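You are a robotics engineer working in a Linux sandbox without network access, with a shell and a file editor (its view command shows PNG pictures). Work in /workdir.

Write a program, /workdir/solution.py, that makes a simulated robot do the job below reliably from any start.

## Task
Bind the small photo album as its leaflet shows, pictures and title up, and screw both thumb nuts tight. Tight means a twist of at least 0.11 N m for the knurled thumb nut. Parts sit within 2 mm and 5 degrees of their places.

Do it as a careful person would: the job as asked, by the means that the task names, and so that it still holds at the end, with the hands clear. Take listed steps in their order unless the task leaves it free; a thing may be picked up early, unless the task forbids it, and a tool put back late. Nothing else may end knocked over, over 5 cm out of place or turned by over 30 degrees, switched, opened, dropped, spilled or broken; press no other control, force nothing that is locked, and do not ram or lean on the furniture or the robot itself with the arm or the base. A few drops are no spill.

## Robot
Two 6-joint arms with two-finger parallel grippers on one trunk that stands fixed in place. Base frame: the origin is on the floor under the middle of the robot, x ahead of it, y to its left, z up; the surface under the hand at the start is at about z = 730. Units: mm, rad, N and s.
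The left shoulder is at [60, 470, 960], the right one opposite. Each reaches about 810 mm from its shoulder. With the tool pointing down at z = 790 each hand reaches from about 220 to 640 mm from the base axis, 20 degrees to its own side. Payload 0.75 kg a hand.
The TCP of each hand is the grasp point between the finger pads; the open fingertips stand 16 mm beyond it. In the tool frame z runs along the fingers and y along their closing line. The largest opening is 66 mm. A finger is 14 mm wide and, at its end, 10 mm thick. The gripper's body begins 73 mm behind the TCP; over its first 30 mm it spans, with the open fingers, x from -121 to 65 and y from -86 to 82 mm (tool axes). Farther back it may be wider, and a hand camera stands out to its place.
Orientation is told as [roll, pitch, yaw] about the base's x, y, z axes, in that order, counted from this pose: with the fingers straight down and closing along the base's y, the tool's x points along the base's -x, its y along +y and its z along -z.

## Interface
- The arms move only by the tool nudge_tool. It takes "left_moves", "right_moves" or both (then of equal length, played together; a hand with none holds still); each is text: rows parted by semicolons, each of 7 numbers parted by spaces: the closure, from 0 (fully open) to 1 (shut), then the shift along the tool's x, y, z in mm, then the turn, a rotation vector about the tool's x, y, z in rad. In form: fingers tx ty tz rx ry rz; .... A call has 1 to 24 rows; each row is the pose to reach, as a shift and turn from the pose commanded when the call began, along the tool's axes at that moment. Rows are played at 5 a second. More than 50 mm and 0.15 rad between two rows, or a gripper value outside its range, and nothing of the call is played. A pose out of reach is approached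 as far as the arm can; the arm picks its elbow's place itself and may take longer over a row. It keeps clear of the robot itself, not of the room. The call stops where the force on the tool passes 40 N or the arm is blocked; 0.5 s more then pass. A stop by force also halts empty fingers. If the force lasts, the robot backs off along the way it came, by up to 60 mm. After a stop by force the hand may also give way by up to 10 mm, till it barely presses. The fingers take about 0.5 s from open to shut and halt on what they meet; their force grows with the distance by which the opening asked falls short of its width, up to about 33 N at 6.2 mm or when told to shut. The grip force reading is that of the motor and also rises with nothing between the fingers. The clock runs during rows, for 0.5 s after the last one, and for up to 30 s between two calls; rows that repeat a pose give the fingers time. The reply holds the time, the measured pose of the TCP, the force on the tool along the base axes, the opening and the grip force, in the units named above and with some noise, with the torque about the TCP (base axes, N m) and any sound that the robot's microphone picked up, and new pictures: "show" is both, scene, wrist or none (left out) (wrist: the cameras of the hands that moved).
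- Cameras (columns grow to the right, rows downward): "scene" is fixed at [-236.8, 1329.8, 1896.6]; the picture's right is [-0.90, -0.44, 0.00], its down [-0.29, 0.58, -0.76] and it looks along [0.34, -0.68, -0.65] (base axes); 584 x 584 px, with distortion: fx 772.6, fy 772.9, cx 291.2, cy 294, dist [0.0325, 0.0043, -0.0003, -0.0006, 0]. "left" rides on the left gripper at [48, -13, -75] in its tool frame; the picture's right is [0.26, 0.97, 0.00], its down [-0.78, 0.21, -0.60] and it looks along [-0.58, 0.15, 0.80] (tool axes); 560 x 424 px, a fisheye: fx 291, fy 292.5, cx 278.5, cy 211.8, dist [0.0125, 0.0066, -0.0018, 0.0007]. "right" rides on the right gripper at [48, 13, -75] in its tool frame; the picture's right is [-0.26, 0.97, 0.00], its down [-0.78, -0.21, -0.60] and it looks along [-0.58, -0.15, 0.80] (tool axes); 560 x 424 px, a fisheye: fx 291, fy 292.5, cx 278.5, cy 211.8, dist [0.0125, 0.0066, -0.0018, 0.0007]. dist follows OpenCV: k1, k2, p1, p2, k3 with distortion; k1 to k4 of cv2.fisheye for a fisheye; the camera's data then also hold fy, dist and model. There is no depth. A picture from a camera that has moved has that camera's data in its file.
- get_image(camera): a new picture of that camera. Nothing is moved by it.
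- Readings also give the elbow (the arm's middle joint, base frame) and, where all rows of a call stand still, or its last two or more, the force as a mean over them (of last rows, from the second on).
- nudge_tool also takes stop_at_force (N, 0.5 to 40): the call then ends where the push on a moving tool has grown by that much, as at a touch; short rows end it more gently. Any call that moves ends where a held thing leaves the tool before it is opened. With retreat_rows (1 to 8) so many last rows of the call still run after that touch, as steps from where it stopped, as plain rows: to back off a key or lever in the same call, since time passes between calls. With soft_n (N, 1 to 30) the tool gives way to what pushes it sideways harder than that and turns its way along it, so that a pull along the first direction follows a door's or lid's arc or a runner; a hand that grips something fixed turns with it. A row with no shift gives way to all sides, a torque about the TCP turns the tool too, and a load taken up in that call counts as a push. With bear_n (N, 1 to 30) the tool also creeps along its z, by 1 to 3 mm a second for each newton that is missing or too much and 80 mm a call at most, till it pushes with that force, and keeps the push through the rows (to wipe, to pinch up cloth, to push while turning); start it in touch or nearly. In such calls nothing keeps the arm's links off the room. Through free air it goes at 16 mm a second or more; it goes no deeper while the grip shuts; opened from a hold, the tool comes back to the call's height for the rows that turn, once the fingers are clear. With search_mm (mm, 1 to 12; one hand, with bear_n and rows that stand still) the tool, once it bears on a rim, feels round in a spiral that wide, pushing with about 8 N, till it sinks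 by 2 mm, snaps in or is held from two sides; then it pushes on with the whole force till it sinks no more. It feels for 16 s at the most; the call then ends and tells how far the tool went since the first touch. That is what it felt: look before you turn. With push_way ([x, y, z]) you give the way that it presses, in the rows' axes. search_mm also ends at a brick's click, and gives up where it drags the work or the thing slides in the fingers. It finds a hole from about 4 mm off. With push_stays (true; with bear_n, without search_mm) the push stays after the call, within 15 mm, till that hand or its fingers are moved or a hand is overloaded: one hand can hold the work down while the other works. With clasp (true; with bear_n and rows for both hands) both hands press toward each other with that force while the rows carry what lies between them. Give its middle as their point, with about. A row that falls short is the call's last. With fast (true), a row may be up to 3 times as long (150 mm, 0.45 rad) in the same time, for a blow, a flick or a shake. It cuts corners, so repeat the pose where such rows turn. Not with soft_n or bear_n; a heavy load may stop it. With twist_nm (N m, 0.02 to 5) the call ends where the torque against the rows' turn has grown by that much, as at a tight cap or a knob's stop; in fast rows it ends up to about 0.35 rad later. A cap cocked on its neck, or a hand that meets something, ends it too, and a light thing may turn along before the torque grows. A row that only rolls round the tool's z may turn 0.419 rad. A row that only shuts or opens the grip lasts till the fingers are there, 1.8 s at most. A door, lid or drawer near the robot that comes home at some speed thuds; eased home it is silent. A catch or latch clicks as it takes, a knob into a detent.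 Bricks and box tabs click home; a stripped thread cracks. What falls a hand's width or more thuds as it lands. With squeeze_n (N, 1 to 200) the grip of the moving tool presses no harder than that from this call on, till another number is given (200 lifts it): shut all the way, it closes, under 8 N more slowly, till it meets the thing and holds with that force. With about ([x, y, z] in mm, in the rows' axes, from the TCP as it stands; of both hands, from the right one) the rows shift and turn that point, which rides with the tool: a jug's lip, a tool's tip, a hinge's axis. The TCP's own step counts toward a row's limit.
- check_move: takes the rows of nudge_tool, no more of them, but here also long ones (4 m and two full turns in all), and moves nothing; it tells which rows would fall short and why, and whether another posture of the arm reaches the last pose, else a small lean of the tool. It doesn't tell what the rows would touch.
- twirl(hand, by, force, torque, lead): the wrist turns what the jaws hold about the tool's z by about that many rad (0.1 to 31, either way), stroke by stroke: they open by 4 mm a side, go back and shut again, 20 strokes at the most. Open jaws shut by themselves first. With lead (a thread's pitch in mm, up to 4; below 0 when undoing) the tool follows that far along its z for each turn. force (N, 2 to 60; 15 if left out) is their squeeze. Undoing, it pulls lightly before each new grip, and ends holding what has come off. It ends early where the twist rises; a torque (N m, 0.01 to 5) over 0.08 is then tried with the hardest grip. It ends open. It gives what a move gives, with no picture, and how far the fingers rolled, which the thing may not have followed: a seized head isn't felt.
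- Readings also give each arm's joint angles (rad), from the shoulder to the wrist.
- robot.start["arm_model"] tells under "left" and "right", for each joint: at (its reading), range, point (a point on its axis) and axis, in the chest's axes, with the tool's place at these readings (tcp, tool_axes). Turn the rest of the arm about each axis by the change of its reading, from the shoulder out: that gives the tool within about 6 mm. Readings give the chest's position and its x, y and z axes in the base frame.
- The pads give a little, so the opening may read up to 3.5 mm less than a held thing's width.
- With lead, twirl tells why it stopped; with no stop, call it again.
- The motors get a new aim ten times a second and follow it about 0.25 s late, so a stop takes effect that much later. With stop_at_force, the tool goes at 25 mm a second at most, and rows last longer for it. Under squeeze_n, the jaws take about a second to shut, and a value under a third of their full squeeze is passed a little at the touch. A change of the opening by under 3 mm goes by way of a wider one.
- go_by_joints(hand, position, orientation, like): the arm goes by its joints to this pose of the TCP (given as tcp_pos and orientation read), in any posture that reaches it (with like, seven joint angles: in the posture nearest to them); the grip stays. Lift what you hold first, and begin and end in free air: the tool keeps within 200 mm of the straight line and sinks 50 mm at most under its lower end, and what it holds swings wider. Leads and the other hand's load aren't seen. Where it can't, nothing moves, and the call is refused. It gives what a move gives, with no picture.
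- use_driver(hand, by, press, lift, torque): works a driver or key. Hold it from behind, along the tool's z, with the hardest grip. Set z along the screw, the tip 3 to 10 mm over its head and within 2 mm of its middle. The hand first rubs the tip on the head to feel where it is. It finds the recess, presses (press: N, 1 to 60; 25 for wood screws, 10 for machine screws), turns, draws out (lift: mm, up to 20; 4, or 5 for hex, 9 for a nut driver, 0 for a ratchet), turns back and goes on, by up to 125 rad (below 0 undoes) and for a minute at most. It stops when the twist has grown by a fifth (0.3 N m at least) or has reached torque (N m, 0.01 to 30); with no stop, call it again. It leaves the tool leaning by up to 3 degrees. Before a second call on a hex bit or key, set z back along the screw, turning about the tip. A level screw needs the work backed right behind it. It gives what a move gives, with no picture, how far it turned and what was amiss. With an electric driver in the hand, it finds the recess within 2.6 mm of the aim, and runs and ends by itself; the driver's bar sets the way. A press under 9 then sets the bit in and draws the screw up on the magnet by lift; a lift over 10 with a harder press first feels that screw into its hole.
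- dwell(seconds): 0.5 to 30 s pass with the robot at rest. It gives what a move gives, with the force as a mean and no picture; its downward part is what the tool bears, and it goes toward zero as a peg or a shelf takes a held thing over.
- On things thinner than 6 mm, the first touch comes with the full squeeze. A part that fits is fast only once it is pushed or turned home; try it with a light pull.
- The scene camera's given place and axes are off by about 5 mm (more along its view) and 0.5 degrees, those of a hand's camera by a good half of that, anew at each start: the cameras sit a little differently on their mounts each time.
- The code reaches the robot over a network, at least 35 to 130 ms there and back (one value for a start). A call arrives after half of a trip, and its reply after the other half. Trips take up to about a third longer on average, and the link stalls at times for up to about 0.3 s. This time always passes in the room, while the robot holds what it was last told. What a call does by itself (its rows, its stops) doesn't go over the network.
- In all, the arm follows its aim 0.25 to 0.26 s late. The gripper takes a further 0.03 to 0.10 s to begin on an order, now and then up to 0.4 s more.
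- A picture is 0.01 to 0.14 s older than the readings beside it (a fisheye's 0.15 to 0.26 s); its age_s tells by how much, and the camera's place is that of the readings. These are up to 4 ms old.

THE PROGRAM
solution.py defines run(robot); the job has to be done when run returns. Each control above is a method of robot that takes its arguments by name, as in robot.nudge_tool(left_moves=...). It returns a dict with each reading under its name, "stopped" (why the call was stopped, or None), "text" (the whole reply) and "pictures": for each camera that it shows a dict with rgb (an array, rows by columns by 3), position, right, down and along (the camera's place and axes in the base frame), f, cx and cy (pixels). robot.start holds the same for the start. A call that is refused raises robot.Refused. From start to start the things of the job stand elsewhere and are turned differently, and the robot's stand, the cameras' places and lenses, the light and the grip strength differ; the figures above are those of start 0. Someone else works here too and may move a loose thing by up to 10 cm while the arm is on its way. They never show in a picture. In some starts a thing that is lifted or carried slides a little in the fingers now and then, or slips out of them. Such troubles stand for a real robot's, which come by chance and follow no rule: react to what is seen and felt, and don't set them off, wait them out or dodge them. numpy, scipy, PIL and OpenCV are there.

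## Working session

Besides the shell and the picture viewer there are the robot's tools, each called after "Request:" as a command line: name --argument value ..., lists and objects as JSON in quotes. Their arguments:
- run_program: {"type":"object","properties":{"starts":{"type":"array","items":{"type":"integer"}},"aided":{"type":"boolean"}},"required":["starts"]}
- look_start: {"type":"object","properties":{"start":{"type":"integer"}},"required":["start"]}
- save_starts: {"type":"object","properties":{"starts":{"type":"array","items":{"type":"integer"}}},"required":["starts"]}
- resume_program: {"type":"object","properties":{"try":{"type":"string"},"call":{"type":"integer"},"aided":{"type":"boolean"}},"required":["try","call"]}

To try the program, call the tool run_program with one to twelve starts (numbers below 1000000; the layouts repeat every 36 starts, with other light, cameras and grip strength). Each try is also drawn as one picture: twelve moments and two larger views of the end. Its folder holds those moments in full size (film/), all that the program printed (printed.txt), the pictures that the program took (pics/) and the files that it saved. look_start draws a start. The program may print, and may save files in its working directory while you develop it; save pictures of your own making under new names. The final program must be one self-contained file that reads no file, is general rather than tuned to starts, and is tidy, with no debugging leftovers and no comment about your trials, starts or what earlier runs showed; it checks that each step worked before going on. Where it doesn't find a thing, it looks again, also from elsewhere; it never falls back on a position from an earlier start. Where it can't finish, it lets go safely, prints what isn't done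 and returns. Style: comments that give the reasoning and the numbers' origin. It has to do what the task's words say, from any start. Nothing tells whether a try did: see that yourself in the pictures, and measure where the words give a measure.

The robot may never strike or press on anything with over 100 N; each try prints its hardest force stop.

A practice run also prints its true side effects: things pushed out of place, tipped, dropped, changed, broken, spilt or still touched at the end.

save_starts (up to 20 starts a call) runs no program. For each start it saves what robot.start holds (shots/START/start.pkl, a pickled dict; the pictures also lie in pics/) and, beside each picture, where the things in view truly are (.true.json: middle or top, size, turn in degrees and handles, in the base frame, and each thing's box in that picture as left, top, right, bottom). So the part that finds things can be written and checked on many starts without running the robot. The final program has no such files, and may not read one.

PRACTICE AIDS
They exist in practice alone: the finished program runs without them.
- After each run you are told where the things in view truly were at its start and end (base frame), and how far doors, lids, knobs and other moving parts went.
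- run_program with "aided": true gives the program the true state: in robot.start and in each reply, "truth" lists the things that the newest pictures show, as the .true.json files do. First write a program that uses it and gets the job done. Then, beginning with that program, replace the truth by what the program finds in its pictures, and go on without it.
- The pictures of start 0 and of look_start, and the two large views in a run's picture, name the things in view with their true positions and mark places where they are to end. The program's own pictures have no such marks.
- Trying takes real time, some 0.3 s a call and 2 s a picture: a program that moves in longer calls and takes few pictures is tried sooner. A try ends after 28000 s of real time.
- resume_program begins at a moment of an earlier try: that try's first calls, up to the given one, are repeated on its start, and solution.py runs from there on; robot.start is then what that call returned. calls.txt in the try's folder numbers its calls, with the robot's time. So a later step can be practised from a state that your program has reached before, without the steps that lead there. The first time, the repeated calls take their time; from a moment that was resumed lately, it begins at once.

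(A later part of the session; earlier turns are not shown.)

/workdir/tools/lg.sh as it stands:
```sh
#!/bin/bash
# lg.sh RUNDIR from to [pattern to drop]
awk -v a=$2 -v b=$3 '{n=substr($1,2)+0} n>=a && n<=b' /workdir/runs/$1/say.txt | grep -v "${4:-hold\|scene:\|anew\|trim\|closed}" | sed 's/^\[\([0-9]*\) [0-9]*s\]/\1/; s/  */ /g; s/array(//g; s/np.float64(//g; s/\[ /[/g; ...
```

```bash
cd /workdir; sed -n 420,520p src/k_job.py; cat src/g_arm.py
```

```text
                twisted = "torque" in str(stop)
                self.scene.nutted[x], resisted = resisted and twisted, twisted
                say('    ', stroke, 'STOP', (before - place)[:3, 3], (arm.tool - place)[:3, 3], 'at %.2f' % (arm.joints[5] * arm.kinematics.unscrews), arm.last[arm.side + '_gripper_force'])  # dbg
                arm.take_aim()
            arm.relax()
            arm.grip(opening_for(NUT))
            spy(arm, stroke)  # dbg
            if self.scene.nutted[x]:
                arm.glide(raised(arm.tool, 50), 8)
                return
            if np.linalg.norm((arm.tool - place)[:2, 3]) > 3:
                arm.glide(raised(arm.tool, 20), 6)
            arm.roll(STROKE)
        raise Setback("the nut doesn't come tight")

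    def get_clear(self):
        """After a setback: draws the hand up and lays down what it still holds."""
        arm, scene = self.arm, self.scene
        arm.take_aim()
        arm.grip(0 if self.part else min(FULL_OPENING, max(arm.opening + 8, opening_for(NUT))))
        if self.part and arm.opening < EMPTY:
            scene.parts.remove(self.part)
            self.part = None
        elif self.part and scene.is_threaded(self.part.shape, arm.tool @ self.hold):
            self.let_go(arm.tool @ self.hold)
        arm.rise()
        if self.part:
            self.lay_down()
        if self.waiting:
            self.use(self.arms[0])
            (self.part, self.hold), self.waiting = self.waiting, None
            self.get_clear()

    def recover(self):
        """Gets clear and looks at what has become of the spot where the hand was."""
        spot = carry(self.arm.tool, (0, 0, FINGERTIP))
        self.get_clear()
        if self.scene:
            self.look_at(self.scene, spot)
            tell(self.scene)  # dbg

    def work(self):
        """Goes on until the album is bound, or until too many steps have failed."""
        setbacks, shaken = [], False
        for _ in range(MOST_STEPS):
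            try:
                if shaken:
                    self.recover()
                shaken = False
                self.step()
            except (Setback, self.arm.robot.Refused, np.linalg.LinAlgError) as setback:
                say('SETBACK', setback)  # dbg
                setbacks, shaken = setbacks + [setback], True
            if self.done or len(setbacks) > MOST_SETBACKS or self.searches > MOST_SEARCHES:
                break
            if self.arm.robot.n > CAP: break  # dbg
        print('setbacks', len(setbacks), 'calls', self.arm.robot.n, 'cpu %.0f' % time.process_time())  # dbg
        if setbacks and not self.done:
            print(f"The last setback was that {setbacks[-1]}.")

    def leave(self):
        """Lets go of whatever is still held, takes the hand away and tells what isn't done."""
        for act in (self.get_clear, self.arm.park):
            with contextlib.suppress(Setback, self.arm.robot.Refused):
                act()
        stacked, nutted = (self.scene.stacked, self.scene.nutted) if self.scene else ([], {})
        undone = [f"the {shape.name} isn't on the posts" for shape in LEAVES[len(stacked):]]
        undone += ["a thumb nut isn't tight"] * (2 - sum(nutted.values()))
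        print("Not done: " + "; ".join(undone) + "." if undone else "The album is bound.")


def centred(shape, hold, opening):
    """A hold as the jaws make it: they turn a part square and push it to their middle."""
    if shape is NUT:
        return pose((0, -carry(hold, (0, 0, NUT_HEAD))[1], 0)) @ hold
    side = np.sign(hold[1, 1])
    along = unit(hold[:3, 0] * (1, 0, 1))
    across = (0, side, 0) if shape is SPACER_STRIP else unit(hold[:3, 1] - hold[:3, 1] @ along * along)
    # A page that is held by its photos sits off the middle; the pads give by about 1.3 mm.
    aside = side * max(0.0, shape.width - opening - 1.3) / 2 * shape.is_page
    return pose((hold[0, 3], aside, hold[2, 3]),
                np.column_stack([along, across, np.cross(along, across)]))


def run(robot):
    robot = Tap(robot)  # dbg
    job = Job(robot)
    try:
        job.work()
    finally:
        job.leave()
# ------------------------------------------------------------------------------------ the arms

TRAVEL_HEIGHT = 875.0       # of the TCP: what it holds clears the robot's stand and the posts
# While a joint turns backward or forward, its aim leads it by about this much (rad), against its
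# friction and the arm's weight; the shoulder's lead also grows with its load. These are first
# values, and each arm learns its own as it moves.
LEADS = np.array([[-2.5, -16, -12.5, -2, -3, -2], [2.5, 4, 2, 2, 3, 3]]) / 1000
LEADS_PER_LOAD = np.array([[0, -12, 0, 0, 0, 0], [0, -3, 0, 0, 0, 0]]) / 1000
LEAST_STEPS = np.array([1, 2, 3, 1, 1, 1]) / 1000       # a joint sticks or overshoots below these
STIFFNESS = np.array([155, 230, 330, 68, 160, 15]) * 1000.0     # N mm for each rad of lead, measured


class Setback(Exception):
    """A step didn't work out as planned; the job looks afresh and tries again."""


class Stopped(Setback):
    """The robot ended a move by itself; where it then aims is no longer known."""


def tool_pose(x, y, z, yaw, tilt=0.0):
    """Fingers down, the camera toward the yaw; a tilt lowers the camera's side."""
    return flat_pose(x, y, z, yaw + np.pi) @ pose(rotation=FINGERS_DOWN @ turn((0, -tilt, 0)))


def backed(tool, distance):
    """The tool drawn back upward, but in the plane between its fingers if it leans sideways."""
    return pose(unit((0, 0, 1) - tool[2, 1] * tool[:3, 1]) * distance) @ tool


def command(moves, **options):
    """Plays, in one call, a row for each of the joints' aims that `moves` gives for an arm."""
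    rows = {arm.side + "_moves": ";".join(
        " ".join(f"{number:.5f}" for number in (arm.closure, *step)) for step in arm.steps_to(aims))
        for arm, aims in moves.items()}
    reply = next(iter(moves)).robot.nudge_tool(**rows, **options)
    stop = reply["stopped"] or "out of reach" in reply["text"] and "out of reach"
    for arm, aims in moves.items():
        arm.read(reply)
        arm.aim = arm.neutral if stop else aims[-1]
    if stop:
        raise Stopped(f"the arm was {stop}")
    return reply


class Arm:
    """Moves one hand to true poses, allowing for the arm's errors, its sag and its friction."""

    def __init__(self, robot, side):
        self.robot, self.side = robot, side
        self.kinematics = Kinematics(robot.start, side)
        self.read(robot.start)
        self.aim, self.learnt, self.lessons = self.joints, LEADS.copy(), np.zeros((2, 6))
        self.closure, self.cast = 0.0, None

    def read(self, reply):
        # The tool's pose is read more finely than the joints are, so they are taken from it.
        rotation = Rotation.from_euler("xyz", reply[self.side + "_orientation"]).as_matrix()
        reading = pose(reply[self.side + "_tcp_pos"], rotation @ FINGERS_DOWN)
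        joints = np.array(reply[self.side + "_joint angles"])[JOINTS]
        finer = self.kinematics.joints_for_reading(reading, joints)
        self.joints = joints if finer is None else finer
        self.opening, self.squeeze = (reply[f"{self.side}_gripper_{name}"] for name in ("width", "force"))
        self.last = reply

    @property
    def tool(self):
        return self.kinematics.true_pose(self.joints)

    def leads(self, joints):
        return self.learnt + LEADS_PER_LOAD * self.kinematics.loads(joints)[0]

    @property
    def neutral(self):
        """The aims at which the joints press on nothing and their friction alone holds them."""
        return self.joints + self.leads(self.joints).mean(0)

    def reaches(self, *places):
        return all(self.kinematics.joints_for(place) is not None for place in places)

    def joints_for(self, place):
        joints = self.kinematics.joints_for(place)
        if joints is None:
            raise Setback(f"the {self.side} hand can't reach {place[:3, 3].round()}")
        return joints

    def joints_along(self, places):
        """The readings that take the tool through poses, each of them near the one before."""
        path, last = [], self.joints
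        for place in places:
            last = self.kinematics.joints_for_reading(place, last)
            if last is None:
                raise Setback(f"the {self.side} hand can't reach {place[:3, 3].round()}")
            path.append(last - self.kinematics.slack(last, self.kinematics.errors))
        return path

    def aims_against(self, place, point, force):
        """Aims that build up a force at a point, with the tool at a pose nearby.

        The joints are springs, so their aims must lead by what they bear.
        """
        joints, = self.joints_along([place])
        tool, jacobian = self.kinematics.jacobian(joints)
        torques = np.r_[force, np.cross(point - tool[:3, 3], force)] @ jacobian
        goal = joints + self.leads(joints).mean(0) + torques / STIFFNESS
        return [self.aim + (goal - self.aim) * share for share in self.eased(8)]

    def steps_to(self, aims):
        """Rows count from the last command."""
        start = self.kinematics.read_pose(self.aim)
        return [step_between(start, self.kinematics.read_pose(aim)) for aim in aims]

    def play(self, aims, **options):
        """Commands the joints' aims. A call takes 24 rows, and their turns are under a half turn."""
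        while len(aims):
            count = np.cumprod([np.linalg.norm(step[3:]) < 3 for step in self.steps_to(aims[:24])]).sum()
            reply, aims = command({self: aims[:count]}, **options), aims[count:]
        return reply

    def take_aim(self):
        """Commands the arm to stay where it stands, so that its last command is known again."""
        self.aim = self.neutral
        reading = self.kinematics.read_pose(self.aim)
        orientation = Rotation.from_matrix(reading[:3, :3] @ FINGERS_DOWN).as_euler("xyz")
        self.read(self.robot.go_by_joints(
            hand=self.side, position=reading[:3, 3].tolist(), orientation=orientation.tolist(),
            like=np.insert(self.joints, 2, 0).tolist()))

    def follow(self, path, free=True):
        """Takes the joints along a path. Their aims first take up the friction, then lead them.

        `free` tells that the hand will touch nothing, so that the move shows the leads.
        """
        before, wanted = self.joints, path[-1] - self.joints
        way, lead = ((wanted > 0).astype(int), range(6)), self.aim - before
        usual = self.leads(path[-1])[way]
        # A joint that is still stuck under the usual lead needs more for a small step.
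        stuck = free & ((lead - usual) * wanted > 0) & (abs(wanted) < 0.008)
        needed = np.where(abs(wanted) < LEAST_STEPS, self.aim - path[-1],
                          np.where(stuck, lead, usual))
        self.play([joints + lead + (needed - lead) * min(1.0, (row + 1) / 2)
                   for row, joints in enumerate([before, *path])])
        # Joints stick and slip, so one move tells little: the leads are a running mean.
        moved = free & ((self.joints - before) * np.sign(wanted) > 0.008)
        self.lessons[way] += moved
        self.learnt[way] += (moved * np.clip(self.aim - self.joints - usual, -0.008, 0.008)
                             / np.minimum(self.lessons[way] + 2, 12))

    def relax(self):
        self.play([self.neutral] * 2)

    def trim(self, place, points, tolerance):
        """Brings points that ride with the tool over the spots where a pose would put them.

        The big joints stick and slip by more than a millimetre, so the wrist alone takes out a
        small miss. Returns how far the worst point still is off.
        """
        for left in range(6, -1, -1):
            tool, jacobian = self.kinematics.jacobian(self.joints)
            misses = (carry(place, points) - carry(self.tool, points))[:, :2]
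            worst = np.linalg.norm(misses, axis=1).max()
            if worst < tolerance or not left:
                say('      trim', 6 - left, 'worst %.2f' % worst)  # dbg
                return worst
            if worst > 4:
                self.glide(place, 3)
                continue
            slopes = np.vstack([(jacobian[:3, 3:].T + np.cross(jacobian[3:, 3:].T, lever)).T[:2]
                                for lever in np.asarray(points) @ tool[:3, :3].T])
            step = np.linalg.solve(slopes.T @ slopes + 400 * np.eye(3), slopes.T @ misses.ravel())
            self.follow([self.joints + np.r_[0, 0, 0, step] * share for share in self.eased(3)])

    @staticmethod
    def eased(rows):
        """Shares of a way that set off and arrive gently, at most 1.6 / rows apart."""
        rows = max(3, int(np.ceil(rows)))
        return (1 - np.cos(np.arange(1, rows + 1) * np.pi / rows)) / 2

    def glide(self, place, pace=20.0, free=True):
        """Goes straight to a pose nearby, at about `pace` mm a row.

        It goes slower where the joints turn by over 4 mrad a millimetre, or the arm would swing.
        """
        start = self.tool
        step = step_between(start, place)

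        def path(shares):
            return self.joints_along(stepped(start, step * share) for share in shares)

        turns = abs(path((0.5, 1))[1] - self.joints)
        length = max(np.linalg.norm(step[:3]), turns[:3].max() / 0.004)
        rows = max(length / pace, np.linalg.norm(step[3:]) / 0.07)
        self.follow(path(self.eased(rows)), free)

    def sink(self, depth, pace):
        """Goes down from where the hand stands, so that a trim is kept, until it may touch."""
        self.glide(backed(self.tool, -depth), pace, free=False)

    def press(self, depth):
        """Lowers the shoulder alone, which drags nothing sideways; returns how far the hand sank.

        A hand that is held up presses with about a newton for each millimetre that it is short.
        """
        height, lever = self.tool[2, 3], self.kinematics.jacobian(self.joints)[1][2, 1]
        step = np.eye(6)[1] * -depth / lever
        self.follow([self.joints + step * share for share in self.eased(3)], free=False)
        return height - self.tool[2, 3]

    def touch_down(self, steps):
        """Presses down in steps of 5 mm until the hand is held up; returns whether it was."""
        return any(self.press(5) < 1.0 for _ in range(steps))

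    def roll(self, angle, pace=0.4, **options):
        """Turns the last joint alone, to an angle that counts anticlockwise from its middle."""
        goal = np.r_[self.aim[:5], angle * self.kinematics.unscrews]
        rows = int(abs(goal[5] - self.aim[5]) / pace) + 1
        return self.play([*np.linspace(self.aim, goal, rows + 1)[1:], goal], **options)

    def swing(self, goal):
        """Turns all joints evenly, which keeps a hand that points down at about its height."""
        way = [self.kinematics.read_pose(joints) for joints in np.linspace(self.joints, goal, 9)]
        steps = np.array([step_between(*pair) for pair in itertools.pairwise(way)])
        rows = 8 * np.linalg.norm(steps.reshape(-1, 2, 3) / [[27], [0.082]], axis=2).max()
        self.follow([self.joints + (goal - self.joints) * share for share in self.eased(rows)])

    def rise(self):
        """Goes up, and forward too if the fingers have reached under the edge of the stand."""
        x, _, z = self.tool[:3, 3]
        if z < TRAVEL_HEIGHT - 10:
            self.glide(pose((max(0.0, 230 - x), 0, TRAVEL_HEIGHT - z)) @ self.tool)

    def travel(self, place):
        """Goes to a pose by way of the travelling height."""
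        ways = [raised(place, max(0.0, TRAVEL_HEIGHT - less - place[2, 3])) for less in (0, 20, 40)]
        above = next((way for way in ways if self.reaches(way)), ways[0])
        goal = self.joints_for(above)
        self.rise()
        self.swing(goal)
        if above[2, 3] > place[2, 3]:
            self.glide(place)

    def park(self):
        """Draws the hand back to its own side, clear of the work and of the other arm."""
        side = np.sign(self.kinematics.shoulder[1])
        self.travel(tool_pose(330, side * 500, 980, np.pi))

    def grip(self, opening, **options):
        self.closure = np.clip(1 - opening / FULL_OPENING, 0, 1)
        self.play([self.aim] * 3, **options)

    def look(self):
        """A picture, taken after the arm has had time to come to rest."""
        picture = self.play([self.aim] * 2, show="wrist")["pictures"][self.side]
        view = View(self.kinematics, picture, self.joints, self.opening)
        if self.cast is not None:
            view.balance(self.cast)
        record(self, 'look', view)  # dbg
        return view
```

```bash
cd /workdir; cat src/i_planning.py; cat src/j_survey.py
```

```text
# ------------------------------------------------------------------------------------ planning
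# A hold is a part's pose in the tool's axes. Choices are weighed by costs without a unit.

GRIP_DEPTH = 2.5            # how far the fingertips reach below a leaf where there is room
NUT_DEPTH = 5.5             # and beyond the middle of a nut's head
TILTS = np.radians(np.arange(-30, 51, 5))       # beyond these the gripper's body meets the table
REGRASP_COST = 4.0          # of laying a part down somewhere better and taking it again
STAND_FRONT, STAND_TOP = 184.0, 847.0           # the robot's own stand, with a margin
# The hand's outermost points: the ends of the fingers' rail, the camera, the bracket opposite
# to it and the fingers' backs.
HAND = np.array([(x, side * y, z) for side in (-1, 1) for x, y, z in (
    (10, 86, -73), (-10, 86, -73), (65, 15, -73), (65, 15, -100), (-110, 20, -88),
    (-125, 20, -125), (-24, 30, -38), (10, 45, -55), (-10, 45, -55))], float)


def opening_for(shape):
    """Five millimetres to spare on each side, as far as the gripper opens."""
    return min(FULL_OPENING, shape.width + 10)


def spots_of(places, points):
    """The same points carried by each of several poses."""
    turned = np.asarray(points, float) @ places[..., :3, :3].swapaxes(-1, -2)
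    return turned + places[..., None, :3, 3]


def tilt_of(tools):
    return np.arctan2(-tools[..., 2, 0], -tools[..., 2, 2])


def reach_costs(arm, tools):
    """An arm's cost for each pose; it is endless where the hand would meet the robot's stand."""
    points = spots_of(tools, HAND)
    meets = ((points[..., 0] < STAND_FRONT) & (points[..., 2] < STAND_TOP)).any(-1)
    return np.where(meets, np.inf, arm.kinematics.stretch(tools))


class Relief:
    """The heights of all that the hand must keep clear of, with 2 mm to spare all round."""

    CELL = 1.5
    CORNER, SIZE = np.array([0.0, -600.0]), np.array([600, 900])
    BODY = patch(180, 164, -73, 26, middle=(-28, 0))        # the gripper's, from its description

    def __init__(self, scene, without, floor=TABLE):
        points = scene.surface(without)
        points = points[np.argsort(points[:, 2])]
        heights = np.full(self.SIZE, floor, np.float32)
        heights[self.cells(points)] = points[:, 2]
        self.heights, self.wide, self.broad = (cv2.dilate(heights, np.ones((cells, cells)))
                                               for cells in (3, 9, 17))

    def cells(self, points):
        index = np.clip(np.int32((points[..., :2] - self.CORNER) / self.CELL), 0, self.SIZE - 1)
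        return index[..., 0], index[..., 1]

    def under(self, points):
        return self.heights[self.cells(points)]

    def lift(self, tools, shape=None, wide=False):
        """How far the tool must rise from each pose to grip or free a part there, or stay shut.

        With `wide` the fingers keep 6 mm away from things.
        """
        held, inner = (shape.width / 2, opening_for(shape) / 2) if shape else (0, 0)
        finger = [(x, y, FINGERTIP) for x in (-7, 0, 7)
                  for y in (held, inner, inner + 5, inner + 9.5)]
        finger += [(x, inner + y, FINGERTIP - rise) for rise in (12, 40)
                   for x in (-7 - 0.35 * rise, 0, 8 + 0.2 * rise) for y in (0, 9.5 + 0.5 * rise)]
        fingers = spots_of(tools, np.vstack([finger, np.multiply(finger, (1, -1, 1))]))
        body = spots_of(tools, self.BODY)
        below = (self.wide if wide else self.heights)[self.cells(fingers)]
        return np.maximum((below - fingers[..., 2]).max(1, initial=0),
                          (self.broad[self.cells(body)] - body[..., 2]).max(1) + 3)


# Across a leaf, with the camera toward either end, at any offset from the middle and any tilt.
LEAF_GRASPS = np.array([flip @ tool_pose(offset, 0, 0, 0, tilt) @ pose((0, 0, -FINGERTIP))
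                        for flip in (np.eye(4), HALF_TURN) for offset in range(-75, 76, 10)
                        for tilt in TILTS])


def rolled(place, angle, height=0.0):
    """A leaf's pose, turned about a line along it."""
    return place @ pose((0, 0, height), (angle, 0, 0)) @ pose((0, 0, -height))


def grip_frame(part):
    """A part's pose as the hand takes it. A spacer is too narrow to tell its roll."""
    if part.shape is not SPACER_STRIP:
        return part.pose
    return rolled(part.pose, -np.arctan2(*part.pose[2, 1:3]), SPACER / 2)


def leaf_grasps(part, relief):
    """Poses of the tool at a leaf or spacer, what each lacks of the full depth, and its cost."""
    shape, place = part.shape, grip_frame(part)
    # The hand leans sideways as the leaf does, or 3 degrees less so that its lower finger gets
    # deeper. Gripped more askew, a leaf turns onto its edge in the jaws.
    eases = (0, -0.05 * np.sign(place[2, 1])) if abs(place[2, 1]) > 0.05 else (0,)
    frames = np.repeat([rolled(place, ease) for ease in eases], len(LEAF_GRASPS), axis=0)
    tools = frames @ np.tile(LEAF_GRASPS, (len(eases), 1, 1))
    corners = [(x, side * shape.width / 2, FINGERTIP) for side in (-1, 1) for x in (-7, 7)]
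    higher_tip = spots_of(inverse(place) @ tools, corners)[..., 2].reshape(-1, 2, 2).min(2).max(1)
    tools[:, :3, 3] -= frames[:, :3, 2] * (higher_tip + GRIP_DEPTH)[:, None]
    lift = relief.lift(tools, shape)
    tools[:, :3, 3] += frames[:, :3, 2] * lift[:, None]
    # Under 1.5 mm of bite a grasp grows doubtful; on a page the photos' edge may still catch.
    lacking = np.maximum(0, lift - GRIP_DEPTH - (shape.thickness - 1.5))
    return tools, lift, (0.15 * lift + (0.4 if shape.is_page else 2.0) * lacking ** 1.5
                         + 0.12 * np.minimum(relief.lift(tools, shape, wide=True), 5))


def nut_grasps(part, relief):
    """Poses of the tool at a nut's head. The jaws close across the axis of one that leans."""
    axis, asides = part.pose[:3, 2], np.array([-3.5, 0, 3.5])
    yaws = np.arange(24) * np.pi / 12
    if lean_of(part.pose) > 0.3:
        yaws = np.arctan2(axis[1], axis[0]) + np.array([0, np.pi])
    tools = np.array([tool_pose(*carry(part.pose, (0, 0, NUT_HEAD)), yaw, tilt)
                      @ pose((aside, 0, NUT_DEPTH - FINGERTIP))
                      for yaw in yaws for tilt in TILTS for aside in asides])
    lift = relief.lift(tools, NUT)
    tools[:, 2, 3] += lift
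    # Laid down at the utmost tilt, the nut should stand nearly upright.
    tilts = tilt_of(inverse(part.pose) @ tools)
    return tools, lift, ((lift / 2.5) ** 2 + abs(np.resize(asides, len(tools))) / 3
                         + abs(tilts - np.clip(tilts, TILTS[0], TILTS[-1])) / 0.05)


def seating_costs(arm, shape, grasps, seats, relief, leeway=1.0):
    """What it costs to bring a part to each seat (rows) with each grasp (in the part's axes).

    Also returns how far above its seat it must be let go, which is little for a leaf: one that
    falls down the posts tends to wedge. A spacer is let go over the photos beside it.
    """
    tools = (np.array(seats)[:, None] @ grasps).reshape(-1, 4, 4)
    lift = relief.lift(tools, shape)
    tilt = tilt_of(tools)
    limit = {SPACER_STRIP: 3.0, NUT: -3.5}.get(shape, 0.0) + 4 * leeway
    possible = ((lift < limit) & (abs(tools[:, 2, 1]) < 0.09 * leeway)
                & (abs(tilt - 0.1) < 0.45 + 0.1 * leeway))
    costs = np.where(possible, reach_costs(arm, tools) + (tilt / 0.38) ** 2, np.inf)
    return costs.reshape(len(seats), -1), lift.reshape(len(seats), -1)


def offset_of(grasps):
    """How far from a leaf's middle the fingertips are, toward the camera's end."""
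    return spots_of(grasps, [(0, 0, FINGERTIP)])[..., 0, 0] * -np.sign(grasps[..., 1, 1])


def offset_costs(shape, grasps):
    """Best is an offset of 20 mm: then the camera sees both holes of a held leaf."""
    leeway = {SPACER_STRIP: 30, NUT: np.inf}.get(shape, 45)
    return ((offset_of(grasps) - 20) / leeway) ** 2


def failure_costs(tools, failures):
    """Poses near one at which the hand has failed are shunned."""
    apart = [np.linalg.norm((tools - failure)[:, :3, 1:] * (60, 20, 1), axis=(1, 2))
             for failure in failures]
    return sum(3 * np.exp(-(distance / 20) ** 2) for distance in apart)


def reaches_from_above(arm, tool):
    return arm.reaches(tool, backed(tool, 100))


class Grasp:
    """The cheapest way to take a part: straight to its seat or, failing that, to lay it down.

    A hand that is `poised` over the part stays there unless another grasp is clearly better.
    """

    def __init__(self, scene, arms, part, seats, failures, poised=None):
        self.part, self.wedge, self.cost = part, scene.wedge_in(part), np.inf
        self.wanted = bool(seats) and not part.may_be_rolled and not self.wedge
        shape, relief = part.shape, Relief(scene, part)
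        tools, lifts, costs = (nut_grasps if shape is NUT else leaf_grasps)(part, relief)
        costs = costs + failure_costs(tools, failures)
        grasps = inverse(grip_frame(part)) @ tools
        awkward = offset_costs(shape, grasps) + (tilt_of(tools) / 0.9) ** 2
        if shape.is_blank:      # it is to tip over, so it is taken by its end and from beyond it
            awkward = np.minimum(((offset_of(grasps) - 65) / 15) ** 2
                                 + ((tilt_of(tools) - 0.8) / 0.2) ** 2, 2 * REGRASP_COST + awkward)
        if self.wedge:          # the page is to be turned upright, square to the hand
            helping = Draw(inverse(part.pose) @ self.wedge.pose).helping
            near = np.linalg.norm((grasps - helping)[:, :2, 3], axis=1) < HANDS_APART + 5
            awkward += (tilt_of(tools) / 0.25) ** 2 + 8 * near
        options = []
        for arm in arms:
            taking = costs + reach_costs(arm, tools)
            if poised:
                apart = np.linalg.norm((tools - poised.tool)[:, :3] * (40, 40, 40, 1), axis=(1, 2))
                taking += np.where(arm is poised.arm, np.minimum(apart / 40, 0.8), 0.8)
            ways = [(None, REGRASP_COST * bool(seats) + awkward / 2)]
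            if self.wanted:
                ways += zip(seats, seating_costs(arm, shape, grasps, seats, relief)[0] + awkward)
            options += [(taking[i] + cost[i], arm, seat, i) for seat, cost in ways
                        for i in np.flatnonzero(taking + cost < 60)]
        reaches = functools.cache(lambda arm, i: reaches_from_above(arm, tools[i]))
        for total, arm, seat, i in sorted(options, key=lambda option: option[0])[:600]:
            if reaches(arm, i) and (seat is None or reaches_from_above(arm, seat @ grasps[i])):
                self.cost, self.arm, self.tool, self.lift = total, arm, tools[i], lifts[i]
                self.direct = seat is not None  # dbg
                break

    def stations(self, scene):
        """Where the hand looks at the part from, on its way down."""
        height = max(40, Relief(scene, None).lift(self.tool[None], FRONT_COVER)[0] + 15)
        return backed(self.tool, height + 55), backed(self.tool, height)


class Pull:
    """The cheapest way to draw a leaf from where the hand can't straddle it.

    That is close to the robot's stand or far out. The shut fingers reach in at a slant, hook
    behind the leaf and go by `way`, toward the middle of the table.
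    """

    def __init__(self, scene, arms, part, failures):
        # Heights are off by a millimetre or two, but the table is never above what lies on it.
        place, half = grip_frame(part), part.shape.width / 2
        self.part, self.cost, relief = part, np.inf, Relief(scene, part, min(TABLE, place[2, 3]))
        across, lengths = unit(np.cross(place[:3, 0], (0, 0, 1))), np.arange(0, 91, 5.0)
        # A page is pulled more unwillingly than a spacer, since it may plough under others.
        effort = (2 if part.shape is SPACER_STRIP else 3) * REGRASP_COST
        # Hooked at its middle, a leaf slides as it lies and needs room all along. Hooked near an
        # end, it turns, and its other end swings back toward the table's edge: a second choice.
        hooks = [(0, 0, np.linspace(-85, 85, 35))]
        hooks += itertools.product((-75, -60, -45, 45, 60, 75), (-0.4, 0, 0.4), [None])
        # A roll about the fingers gets the last joint away from the end of its range.
        for (offset, swerve, edge), roll, side, tilt in itertools.product(
                hooks, (0, -0.3, 0.3), (-1, 1), (0.55, 0.7)):
            back = carry(place, (offset, side * half, 0))
            front = carry(place, [(x, -side * half, 0) for x in ([offset] if offset else edge)])
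            way = turn((0, 0, swerve)) @ across * side
            hook = back - across * side * (6 + 10 * abs(swerve)) - (0, 0, GRIP_DEPTH)
            tool = (tool_pose(*hook, np.arctan2(way[1], way[0]), tilt) @ pose(rotation=(0, 0, roll))
                    @ pose((-7, 0, -FINGERTIP)))
            lifts = relief.lift(np.array([pose(way * length) @ tool for length in lengths]))
            ahead = relief.under(front + (lengths + 3)[:, None, None] * way)
            count = np.cumprod((lifts < GRIP_DEPTH + 2 + 5 * abs(roll))
                               & (ahead < front[:, 2] + 4).all(1)).sum()
            if count < 5 or not scene.ground.table[scene.ground.cells(hook)]:
                continue
            tool, way = raised(tool, lifts[:count].max()), way * lengths[count - 1]
            for arm in arms:
                middle = (380, scene.jig[1, 3] + 0.3 * arm.kinematics.shoulder[1])
                before, after = (np.linalg.norm(spot[:2] - middle) for spot in (back, back + way))
                cost = (effort + after / 200 + (after - before) / 25
                        + abs(swerve) + tilt + 2 * abs(roll) + 2 * bool(offset)
                        + (reach_costs(arm, tool[None]) + failure_costs(tool[None], failures))[0])
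                if (after < before - 10 and cost < self.cost
                        and arm.reaches(tool, pose(way) @ tool, tool @ pose((0, 0, -150)))):
                    self.cost, self.arm, self.tool, self.way = cost, arm, tool, way

    def stations(self, scene):
        """The fingers go in along their own length, which passes under the edge of the stand."""
        return self.tool @ pose((0, 0, -150)), self.tool @ pose((0, 0, -95))


def plan_seating(scene, arm, part, hold, seats=None):
    """The seat for a held part and the height over it at which to let go; None if none suits."""
    seats, grasp = seats or scene.seats(part.shape), inverse(hold)
    costs, lifts = seating_costs(arm, part.shape, grasp[None], seats, Relief(scene, part), 1.8)
    return next(((seats[i], lifts[i, 0]) for i in np.argsort(costs[:, 0])
                 if costs[i, 0] < np.inf and reaches_from_above(arm, seats[i] @ grasp)), None)


def resting_places(scene, shape, relief):
    """Level poses in which a part can lie, on free table or across a rest, and their costs."""
    ground = scene.ground
    free = (ground.free > 0.5) & (relief.under(ground.SPOTS) == TABLE)
    room = cv2.distanceTransform(cv2.medianBlur(np.uint8(free), 3), cv2.DIST_L2, 3) * ground.CELL
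    spots = ground.SPOTS[::4, ::4][room[::4, ::4] > shape.width / 2 + 12] + (0, 0, TABLE)
    places = np.tile([flat_pose(0, 0, 0, yaw) for yaw in np.arange(24) * np.pi / 12],
                     (len(spots), 1, 1))
    places[:, :3, 3] = np.repeat(spots, 24, axis=0)
    outline = patch(shape.length, shape.width, step=12)
    spare = room[ground.cells(spots_of(places, outline))].min(1, initial=99)
    places, costs = places[spare > 7], 18 / np.minimum(spare[spare > 7], 30)
    # Rails give the fingers room to reach below a leaf. Laid over one rail only, it tips by some
    # degrees until its other end is on the table.
    across = [(rest @ flat_pose(x, y, RAIL_HEIGHT, np.radians(side * 90 + skew)), abs(y) / 70)
              for rest, length in scene.rests for side in (-1, 1) for skew in (-30, -15, 0, 15, 30)
              for y in (-100, -80, -12, 0, 12, 80, 100) for x in np.arange(-length, length, 8)
              if abs(x) + 60 * abs(np.tan(np.radians(skew))) + shape.width / 4 + 15 < length / 2]
    if across and shape is not NUT:
        across, tipping = map(np.array, zip(*across))
        around = spots_of(across, patch(shape.length + 10, shape.width + 10, step=8))
        clear = (np.isin(relief.under(around) - TABLE, (0, REST_BOARD, RAIL_HEIGHT)).all(1)
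                 & (ground.table[ground.cells(around)].mean(1) > 0.9))
        places, costs = np.vstack([places, across[clear]]), np.r_[costs, tipping[clear]]
    return places, costs + np.linalg.norm(places[:, :2, 3] - scene.jig[:2, 3], axis=1) / 300


def plan_parking(scene, arms, arm, part, grasp):
    """Where to lay a held part down so that it can be taken to its seat from there.

    `grasp` is the tool's pose in the part's axes. Returns the part's pose as it is let go.
    """
    shape, relief = part.shape, Relief(scene, part)
    places, costs = resting_places(scene, shape, relief)
    costs += reach_costs(arm, places @ grasp)
    order = np.argsort(costs)[:min(4000, np.isfinite(costs).sum())]
    places, costs = places[order], costs[order]
    # The next grasps that would do, reckoned with the fingertips as low as the part's underside.
    nexts = np.array([flip @ tool_pose(offset * (shape is not NUT), 0, 7 * abs(np.sin(tilt)), 0, tilt)
                      @ pose((0, 0, -FINGERTIP)) for flip in (np.eye(4), HALF_TURN)
                      for offset in (20, 40) for tilt in TILTS[2:-2:2]])
    onward = np.full(len(places), 2 * REGRASP_COST)
    for other in arms:
        seating = seating_costs(other, shape, nexts, scene.seats(shape), relief)[0].min(0)
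        onward = np.minimum(onward, (reach_costs(other, places[:, None] @ nexts) + seating
                                     + offset_costs(shape, nexts)).min(1, initial=np.inf))
    lifts = relief.lift(places @ grasp, shape)
    for i in np.argsort(costs + onward + lifts / 8)[:400]:
        place = raised(places[i], lifts[i])
        if reaches_from_above(arm, place @ grasp):
            return place
    return None


def plan_turning(scene, arm, part, grasp):
    """Where a held leaf can stand on its far end, 20 degrees past upright, and tip over.

    It falls between the open fingers and, if it is held by its end and from beyond it, past the
    hand. Returns the tool's pose and the spot where the leaf will lie, or None.
    """
    if offset_of(grasp) < 40 or tilt_of(grasp) < 0.45:
        return None
    places, costs = resting_places(scene, part.shape, Relief(scene, part))
    costs[places[:, 2, 3] > TABLE] = np.inf
    end = (LENGTH / 2, 0, 0)
    tools = (places @ pose(end, (0, -np.radians(110), 0)) @ pose(end)
             @ (HALF_TURN if grasp[1, 1] > 0 else np.eye(4)) @ grasp)
    costs = 3 * costs + reach_costs(arm, tools)     # room counts most, since the leaf may skid
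    for i in np.argsort(costs)[:min(1000, np.isfinite(costs).sum())]:
        # With the forearm rolled by over 2 rad, the hand would swing wide on its way there.
        if arm.reaches(tools[i], raised(tools[i], 120)) and abs(arm.joints_for(tools[i])[3]) < 2:
            return tools[i], places[i, :3, 3]
    return None


def choose(scene, arms, failures, poised=None):
    """The next move: the part whose turn it is or else what lies on it or over its seat."""
    shape, options = scene.next_shape, []
    in_the_way = [part for part in scene.parts if scene.is_over_seat(part)]
    for part in scene.of(shape) or scene.of(BLANKS.get(shape)):
        first, moves = (in_the_way + [part])[0], 0
        while moves < 3 and (upper := scene.burden_of(first)):
            first, moves = upper, moves + 1
        due = first.shape is shape and all(other is first for other in in_the_way)
        plan = Grasp(scene, arms, first, scene.seats(shape) * due, failures, poised)
        if plan.cost > 2 * REGRASP_COST and first.shape is not NUT:
            plan = min(plan, Pull(scene, arms, first, failures), key=lambda plan: plan.cost)
        # A part with few edges found may be half hidden, or not there at all.
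        doubtful = part.support < 60 and shape is not NUT
        touching = any(map(part.meets, scene.parts))    # and so perhaps stuck
        options.append((plan.cost + 10 * moves + 2 * doubtful + 3 * touching, plan))
    cost, plan = min(options, key=lambda option: option[0], default=(np.inf, None))
    return plan if cost < np.inf else None
# ------------------------------------------------------------------------------ looking around

# Stations of the tool as x and y from the jig, height, yaw and tilt; y and yaw are mirrored for
# the right arm. The camera looks back past the fingers, away from the side that its yaw tells.
OVERVIEW = [(-75, 330, 980, np.pi, -0.25), (65, 330, 980, np.pi, -0.2), (185, 300, 960, np.pi, 0),
            (65, 480, 980, np.pi / 2, -0.1), (65, 330, 980, np.pi / 2, 0),
            (65, 170, 960, np.pi / 2, 0)]
AT_THE_JIG = [(0, 20, 880, np.pi / 2, 0), (0, 40, 860, np.pi / 2, 0.3),
              (30, 10, 880, -np.pi / 2, -0.2), (50, 40, 900, np.pi, 0)]
AHEAD = np.array([335.0, 0.0])      # the middle of the space that both arms reach


class Hands:
    """Both arms. They take turns, because one that is close by bends the other's way."""

    def __init__(self, robot):
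        self.arms = [Arm(robot, side) for side in ("left", "right")]
        self.arm, self.priors = self.arms[1], {}
        for arm in self.arms:
            arm.take_aim()

    def use(self, arm):
        if arm is not self.arm:
            self.arm.park()
            self.arm = arm

    def look_from(self, x, y, z, yaw, tilt):
        """A picture from this station or the nearest within reach, in a list; else none."""
        arm = self.arm
        home = np.array([360, 0.6 * arm.kinematics.shoulder[1]])
        for share, swerve in itertools.product(np.arange(0, 0.9, 0.08), (0, 0.3, -0.3)):
            place = tool_pose(*((x, y) + share * (home - (x, y))), z, yaw + swerve, tilt)
            if arm.reaches(place):
                arm.travel(place)
                return [arm.look()]
        return []

    def tour(self, arm, stations, origin):
        """Pictures from some stations. The table ends sooner on the right than on the left."""
        self.use(arm)
        arm.grip(FULL_OPENING)
        side, scale = (1, 1.0) if arm.side == "left" else (-1, 0.55)
        return [view for x, y, z, yaw, tilt in stations for view in
                self.look_from(origin[0] + x, origin[1] + side * scale * y, z, side * yaw, tilt)]

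    def gauge_camera(self, views):
        """Learns a camera's place on the tool and its colour cast from its first pictures."""
        arm = self.arm
        arm.kinematics.errors[10:], information = calibrate_mount(views)
        prior = np.diag(ERROR_SIGMA ** -2.0)
        prior[10:, 10:] = np.linalg.inv(np.linalg.inv(information)
                                        + spread(0.3, 0.3, 0.3, 0.001, 0.001, 0.001))
        self.priors[arm.kinematics] = (arm.kinematics.errors.copy(), prior)
        for view in views:
            view.refresh()
        arm.cast = colour_cast(views)
        for view in views:
            view.balance(arm.cast)

    def survey(self):
        """Looks over the table with both hands, learns the arms' errors and finds the parts."""
        views, origin = [], AHEAD
        for arm in self.arms:
            own = self.tour(arm, OVERVIEW, origin)
            self.gauge_camera(own)
            views += own
            origin = self.find_jig(views, origin)[:2, 3]
            views += self.tour(arm, AT_THE_JIG, origin)
        scene = Scene(self.find_jig(views, origin))
        scene.update(views)
        return scene

    def find_jig(self, views, origin):
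        """Calibrates the arms with these pictures, and with more if they don't show the jig."""
        for shift in ((0, -120), (60, 100), (-40, -200), None):
            sightings = landmarks(views)
            if sum(sighting.key is BACK_COVER for sighting in sightings) >= 2:
                places = calibrate(self.priors, sightings)
                say('calibrated', len(sightings), 'misfit', np.percentile([s.misfit for s in sightings], [50, 80, 95]), show(places[BACK_COVER]))  # dbg
                for view in views:
                    view.refresh()
                return places[BACK_COVER]
            if shift:
                views += self.tour(self.arm, OVERVIEW[-2:] + AT_THE_JIG[-1:], origin + shift)
        raise Setback("the jig with the back cover isn't to be seen")

    def look_at(self, scene, spot):
        """Looks at a spot from three sides, with the arm that is nearer to it."""
        self.use(min(self.arms, key=lambda arm: np.linalg.norm(arm.kinematics.shoulder - spot)
                     - 60 * (arm is self.arm)))
        self.arm.grip(FULL_OPENING)
        toward = self.arm.kinematics.shoulder - spot
        yaws = np.arctan2(toward[1], toward[0]) + np.array([-0.9, 0, 0.9])
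        scene.update([view for yaw in yaws for view in self.look_from(
            spot[0] + 60 * np.cos(yaw), spot[1] + 60 * np.sin(yaw), 910, yaw, 0)])

    def search(self, scene, attempt):
        """Looks over the whole table again, each time from other places and other sides."""
        shift = 45 * ring(5)[2 * attempt % 5, :2]
        stations = [(x, y, z - 40, yaw + 0.5 * (-1) ** attempt, tilt) for x, y, z, yaw, tilt in OVERVIEW]
        stations += [(0, 330, 920, 0, 0), (0, 130, 920, 0.3, 0), (170, 90, 920, 2.4, 0.2)]
        for arm in sorted(self.arms, key=lambda arm: arm is not self.arm):
            scene.update(self.tour(arm, stations, scene.jig[:2, 3] + shift))
```

```bash
cd /workdir; cat tools/wl.sh; W=200 tools/lg.sh 034_start312 0 3000 'trim\|hold \|pull ' | head -120
```

```text
#!/bin/bash
# wl.sh RUN from-pattern every
echo == $1; grep -v 'trim\|scene:\|truth\|hold \[\|anew\|  down \[' runs/$1/say.txt | sed -n "/$2/,\$p" | sed 's/ [0-9]*s\]/]/; s/  */ /g; s/\[ /[/g; s/stopped in //; s/; the commanded.*//; s/the arm was//; s/the held thing left the tool/LEFT/; s/ ask.*lift/ lift/' | cut -c1-130 | awk -v k=$3 '/ pull /{n++; last=$0; if(n%k!=1) {held=1; next}; held=0; print; next} {if(held) print last; held=0; print}'
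16 calibrated 26 misfit [1.56 2.55 12.06] [334.4 96.3 744.1 0. 0. -90.9]
42 calibrated 63 misfit [2.14 4.2 16.98] [339.7 98.9 743.6 0. -0. -90.1]
54 calibrated 74 misfit [2.04 4.1 17.25] [339.7 98.8 743.8 0. -0. -90.]
54 scene: blu [534, 237, 740, -3, -3, 90] n362; spa [316, 394, 746, 2, 1, 84] n310; spa [283, 476, 740, 2, 8, 87] n301; spa [527, 296, 744, -4, 0, 160] n256; spa [402, 385, 748, 14, -2, 84] n188; ora 
56 PLAN Grasp blue page left cost 11.6 at [534.1 236.9 739.9 -2.6 -3.4 90.3] n362 off 15 tilt 2 ask 0 lift 9.2 
62 anew Grasp blue page left cost 8.5 at [534.6 236.8 741. -1.4 -3.7 90.2] n288 off 15 tilt 1 ask 0 lift 7.1 
66 down [0.9 -1.1 -0.2 -0. -0. 0.2]
68 closed 0.3 [0.5 -0.1 -1.7 -0.2 0.1 0.2]
68 SETBACK the fingers missed the blue page
78 scene: blu [523, 237, 740, -2, -4, 90] n331; spa [516, 296, 745, -4, 0, 159] n224; spa [316, 394, 746, 2, 1, 84] n310; spa [283, 476, 740, 2, 8, 87] n301; spa [402, 385, 748, 14, -2, 84] n188; ora 
78 PLAN Grasp blue page left cost 10.5 at [522.8 237. 740.3 -2.3 -3.6 89.8] n331 off -15 tilt -1 ask 0 lift 8.3 
84 anew Grasp blue page left cost 9.4 at [522.7 237.2 740.7 -1.7 -3.6 89.8] n245 off -15 tilt -1 ask 0 lift 7.6 
89 down [-0.2 1.3 0.1 -0.4 0.5 -0.3]
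91 closed 0.1 [0.3 -0.1 -1.2 -0.2 0.7 -0.2]
91 SETBACK the fingers missed the blue page
102 scene: blu [521, 237, 741, -2, -4, 90] n329; spa [515, 296, 745, -3, 0, 159] n222; spa [403, 385, 747, 13, -1, 84] n101; spa [316, 394, 746, 2, 1, 84] n310; spa [283, 476, 740, 2, 8, 87] n301; ora
102 PLAN Grasp blue page left cost 11.5 at [521.4 237. 740.6 -2.4 -3.8 90.1] n329 off 45 tilt 1 ask -0 lift 6.0 
109 anew Grasp blue page left cost 9.9 at [521.7 237.1 741.7 -1.2 -4. 89.9] n278 off 15 tilt 1 ask -0 lift 6.2 
113 down [-0.7 -0.7 -0.1 0.1 -0.3 -0.3]
115 closed 0.1 [-1.4 0.6 -1.9 0.1 -0.5 -0.4]
115 SETBACK the fingers missed the blue page
125 scene: blu [513, 237, 741, -2, -4, 91] n328; spa [505, 296, 746, -3, 0, 161] n219; spa [403, 385, 748, 13, -1, 84] n76; spa [316, 394, 746, 2, 1, 84] n310; spa [283, 476, 740, 2, 8, 87] n301; ora 
125 PLAN Grasp blue page left cost 11.4 at [513. 237.2 740.9 -2. -3.9 91.4] n328 off -15 tilt -1 ask 0 lift 7.4 
131 anew Grasp blue page left cost 12.2 at [513.2 237.2 740.5 -1.9 -3.7 91.3] n244 off -15 tilt -1 ask 0 lift 7.9 
135 down [-0.7 0.4 -0.4 -0. 0.2 0.2]
137 ! nudge_tool stopped in row 3 (left hand): the held thing left the tool
139 closed 0.1 [-0.3 -0.5 -1.7 0.2 0.3 0.2]
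139 SETBACK the fingers missed the blue page
150 scene: blu [506, 237, 740, -2, -4, 92] n310; spa [497, 296, 745, -3, 0, 162] n219; spa [403, 385, 748, 13, -2, 84] n112; spa [316, 394, 746, 2, 1, 84] n310; spa [283, 476, 740, 2, 8, 87] n301; ora
150 PLAN Grasp blue page left cost 12.0 at [506.2 237.4 740.4 -2.5 -3.9 92.4] n310 off 45 tilt 1 ask 0 lift 6.4 
157 anew Grasp blue page left cost 12.7 at [506.7 237. 740.4 -2. -3.6 92.3] n278 off 15 tilt 1 ask 0 lift 8.2 
163 down [0. -0.6 -0.4 -0.5 0.4 0.8]
165 closed 0.0 [-0.5 -0.3 -0.4 -0.6 0.3 0.8]
165 SETBACK the fingers missed the blue page
175 scene: blu [504, 238, 741, -2, -4, 93] n323; spa [494, 296, 746, -4, 0, 162] n221; spa [403, 385, 748, 12, -2, 84] n132; spa [316, 394, 746, 2, 1, 84] n310; spa [283, 476, 740, 2, 8, 87] n301; ora
175 PLAN Grasp blue page left cost 12.1 at [503.9 237.6 740.6 -2.4 -3.9 92.9] n323 off 45 tilt 1 ask -0 lift 6.3 
182 anew Grasp blue page left cost 10.7 at [504.2 237.5 741.9 -1.1 -4. 92.7] n282 off 15 tilt -1 ask 0 lift 7.9 
182 PLAN Grasp blue page left cost 9.9 at [504.2 237.5 741.9 -1.1 -4. 92.7] n282 off 15 tilt -1 ask 0 lift 7.9 
190 anew Grasp blue page left cost 12.2 at [503.9 237.4 740.8 -1.6 -3.5 92.9] n294 off 15 tilt -1 ask 0 lift 9.3 
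194 down [-0.4 2.3 -0.2 -0.2 -0.2 0.2]
196 closed 0.0 [0.2 2.4 -0.7 -0.5 -0.1 0.4]
196 SETBACK the fingers missed the blue page
207 scene: blu [504, 237, 740, -3, -3, 93] n351; spa [494, 296, 745, -4, 0, 162] n223; spa [403, 384, 746, 2, 4, 84] n95; spa [316, 394, 746, 2, 1, 84] n310; spa [283, 476, 740, 2, 8, 87] n301; ora [4
207 PLAN Grasp blue page left cost 13.1 at [503.9 237.3 740.5 -2.9 -3.4 92.8] n351 off 45 tilt 2 ask -0 lift 7.1 
214 anew Grasp blue page left cost 11.5 at [504.4 237.3 741.7 -1.4 -3.9 92.8] n270 off 55 tilt 1 ask -0 lift 5.8 
219 down [-0.6 0.8 -0.2 0.3 -0. -0.4]
221 closed 33.7 [-0.8 1.6 -0.9 0.2 -0.2 -0.8]
223 rider? spacer up 40 0.55 down 0 0.00
224 parting [484.4 -2. 920.3 90. -15. -180.] [59.3 6.7 0.3 -0.5 0.3 69.4] way [1. 0. 0.] 44 H [-18. 0.] B [80.03 61.98]
236 ! nudge_tool stopped in row 2 (left hand): the held thing left the tool
248 SETBACK the arm was stopped in row 2 (left hand): the held thing left the tool
```

```bash
cd /workdir; grep -n 'parting\|taken\|pull \|SETBACK\|lay down' runs/034_start316/say.txt | cut -c1-200 | head -70; grep -c . runs/034_start39/say.txt; tail -25 runs/034_start39/say.txt | cut -c1-200
```

```text
25:[114 40s] SETBACK the spacer has slipped
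26:[117 40s]   lay down [498.8 186.5 746.    0.   -0.  177. ]
48:[196 50s]   lay down [405.  -72.9 746.    0.   -0.   -3. ]
70:[261 57s]   lay down [ 484.3  198.3  746.     0.    -0.  -153. ]
94:[328 64s] SETBACK the spacer comes up with the yellow page
103:[360 68s] SETBACK the yellow page comes up with the spacer
113:[385 75s]   parting [ 428.2   -2.   990.8   90.   -75.  -180. ] [-10.6 -53.4   7.3  14.4   0.1 -38.5] way [ 0.5  -0.87  0.  ] 40 H [12.  0.] B [ 12.07 -71.47]
116:[397 76s]   taken spacer [ 0.5 -1.5 -0.6  0.5 -0.1 -0.1] 14.2 30.6
118:[403 76s]   taken blue page [-1.9  0.4 -0.5 -0.1 -0.7 -0.3] 56.9 30.9
120:[406 76s]   pull [-12.2 -58.6   2.9 -38.4] 156 0 F 10 [ 4. -9. -1.] 56.9 14.2
121:[408 76s]   pull [-12.3 -59.8   2.7 -38.6] 148 0 F 10 [ 3. -8. -1.] 56.9 14.2
122:[410 76s]   pull [-12.2 -60.6   2.8 -38.7] 145 0 F 10 [ 3. -8. -1.] 56.9 14.2
123:[412 76s]   pull [-12.  -61.5   2.8 -38.7] 137 0 F 10 [ 3. -9. -1.] 56.9 14.2
124:[414 76s]   pull [-12.1 -61.9   3.  -38.7] 134 0 F 10 [ 3. -9. -1.] 57.0 14.2
125:[416 76s]   pull [-12.  -62.4   3.1 -38.7] 131 0 F 10 [ 3. -8. -1.] 57.0 14.2
126:[418 76s]   pull [-12.1 -63.    2.7 -38.7] 127 0 F 10 [ 4. -9. -1.] 57.0 14.2
127:[420 76s]   pull [-11.8 -63.9   2.8 -38.8] 120 0 F 10 [ 3. -9. -1.] 57.0 14.2
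128:[422 76s]   pull [-10.5 -64.6   3.1 -37.4] 107 0 F 10 [ 3. -9. -0.] 57.0 14.2
129:[424 76s]   pull [-11.5 -66.4   3.1 -38.2] 99 0 F 10 [ 3. -9.  0.] 57.0 14.2
130:[426 76s]   pull [-10.6 -67.3   2.7 -38.1] 93 0 F 9 [ 3. -8. -0.] 57.0 14.2
131:[428 76s]   pull [-12.6 -72.    4.  -39.9] 69 0 F 9 [ 4. -8. -1.] 57.0 14.3
133:[431 76s]   pull [-11.9 -72.2   3.9 -39.3] 65 0 F 9 [ 4. -9. -1.] 57.0 14.3
134:[433 77s]   pull [-11.7 -72.8   4.2 -39.2] 59 0 F 9 [ 3. -8. -2.] 57.1 14.3
135:[435 77s]   pull [-12.8 -77.4   5.  -40. ] 35 0 F 9 [ 3. -8. -2.] 57.1 14.0
136:[437 77s]   pull [-12.2 -78.2   4.9 -39.6] 28 0 F 9 [ 3. -7. -2.] 57.1 14.0
137:[439 77s]   pull [-11.7 -79.7   5.1 -39.7] 21 0 F 9 [ 3. -7. -2.] 57.1 13.9
138:[441 77s]   pull [-10.2 -81.4   5.5 -39.6] 13 0 F 9 [ 3. -8. -3.] 57.1 13.9
139:[443 77s]   pull [ -8.7 -83.3   5.4 -39.3] 6 0 F 9 [ 3. -8. -3.] 57.1 13.9
140:[445 77s]   pull [ -6.5 -86.2   2.1 -38.8] 0 0 F 9 [ 2. -7. -0.] 57.2 14.0
141:[447 77s]   pull [ -4.5 -91.3   5.2 -38.8] 0 5 F 9 [ 2. -7. -3.] 57.3 14.3
144:[450 77s]   pull [   9.7 -116.9    4.6  -36.5] 0 30 F 9 [-0. -1. -1.] 0.0 13.9
148:[463 77s] SETBACK the arm was stopped in row 1 (left hand): the held thing left the tool; the commanded pose is now the measured one
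149:[465 78s]   lay down [496.5 -85.7 746.    0.   -0.  177. ]
225
[627 73s]       trim 3 worst 0.30
[627 73s]   over [-0.2 -0.2  3.6  0.  -0.3  0.4]
[630 73s]   in [ 0.   1.2  0.1  0.3 -0.4  0.5]
[634 73s] DONE thumb nut
[646 73s]       trim 3 worst 0.45
[651 73s]      0 free [ 0.34 -0.29 -1.14] [ 0.88  0.06 -3.57] 0.05 26.3
[657 73s]       trim 1 worst 1.13
[661 74s]      1 free [ 1.15 -0.37 -0.18] [ 1.4  -0.33 -0.19] 0.05 26.3
[668 74s]       trim 1 worst 1.17
[672 74s]      2 free [ 1.02 -0.14 -2.18] [ 1.61 -0.32 -1.49] 0.1 26.3
[679 74s]       trim 2 worst 0.54
[683 74s]      3 free [ 0.62 -0.5   0.82] [1.15 0.16 0.37] 0.02 26.1
[695 74s]       trim 6 worst 1.55
[699 74s]    ! nudge_tool stopped in row 11 (left hand): the torque grew by the amount asked; the commanded pose is now the measured one []
[699 74s]      4 STOP [ 0.89  0.4  -3.3 ] [ 1.52 -0.51 -2.9 ] at -2.02 25.8
[704 74s]       trim 1 worst 0.48
[707 74s]      5 free [ 0.04 -0.6  -0.88] [ 0.64 -0.68 -0.58] 0.08 26.2
[710 74s]       trim 0 worst 0.76
[714 74s]      6 free [ 0.31 -1.07  0.58] [ 0.69 -0.84  1.15] 0.03 26.1
[720 75s]       trim 0 worst 0.90
[724 75s]    ! nudge_tool stopped in row 10 (left hand): the torque grew by the amount asked; the commanded pose is now the measured one []
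[724 75s]      7 STOP [ 0.4  -0.93  0.45] [ 0.77 -0.22 -0.07] at -1.95 26.1
[729 75s]       trim 0 worst 0.10
[732 75s]    ! nudge_tool stopped in row 4 (left hand): the torque grew by the amount asked; the commanded pose is now the measured one []
[732 75s]      8 STOP [ 0.17 -0.41  0.71] [-0.01 -0.1   0.81] at 2.74 25.8
```

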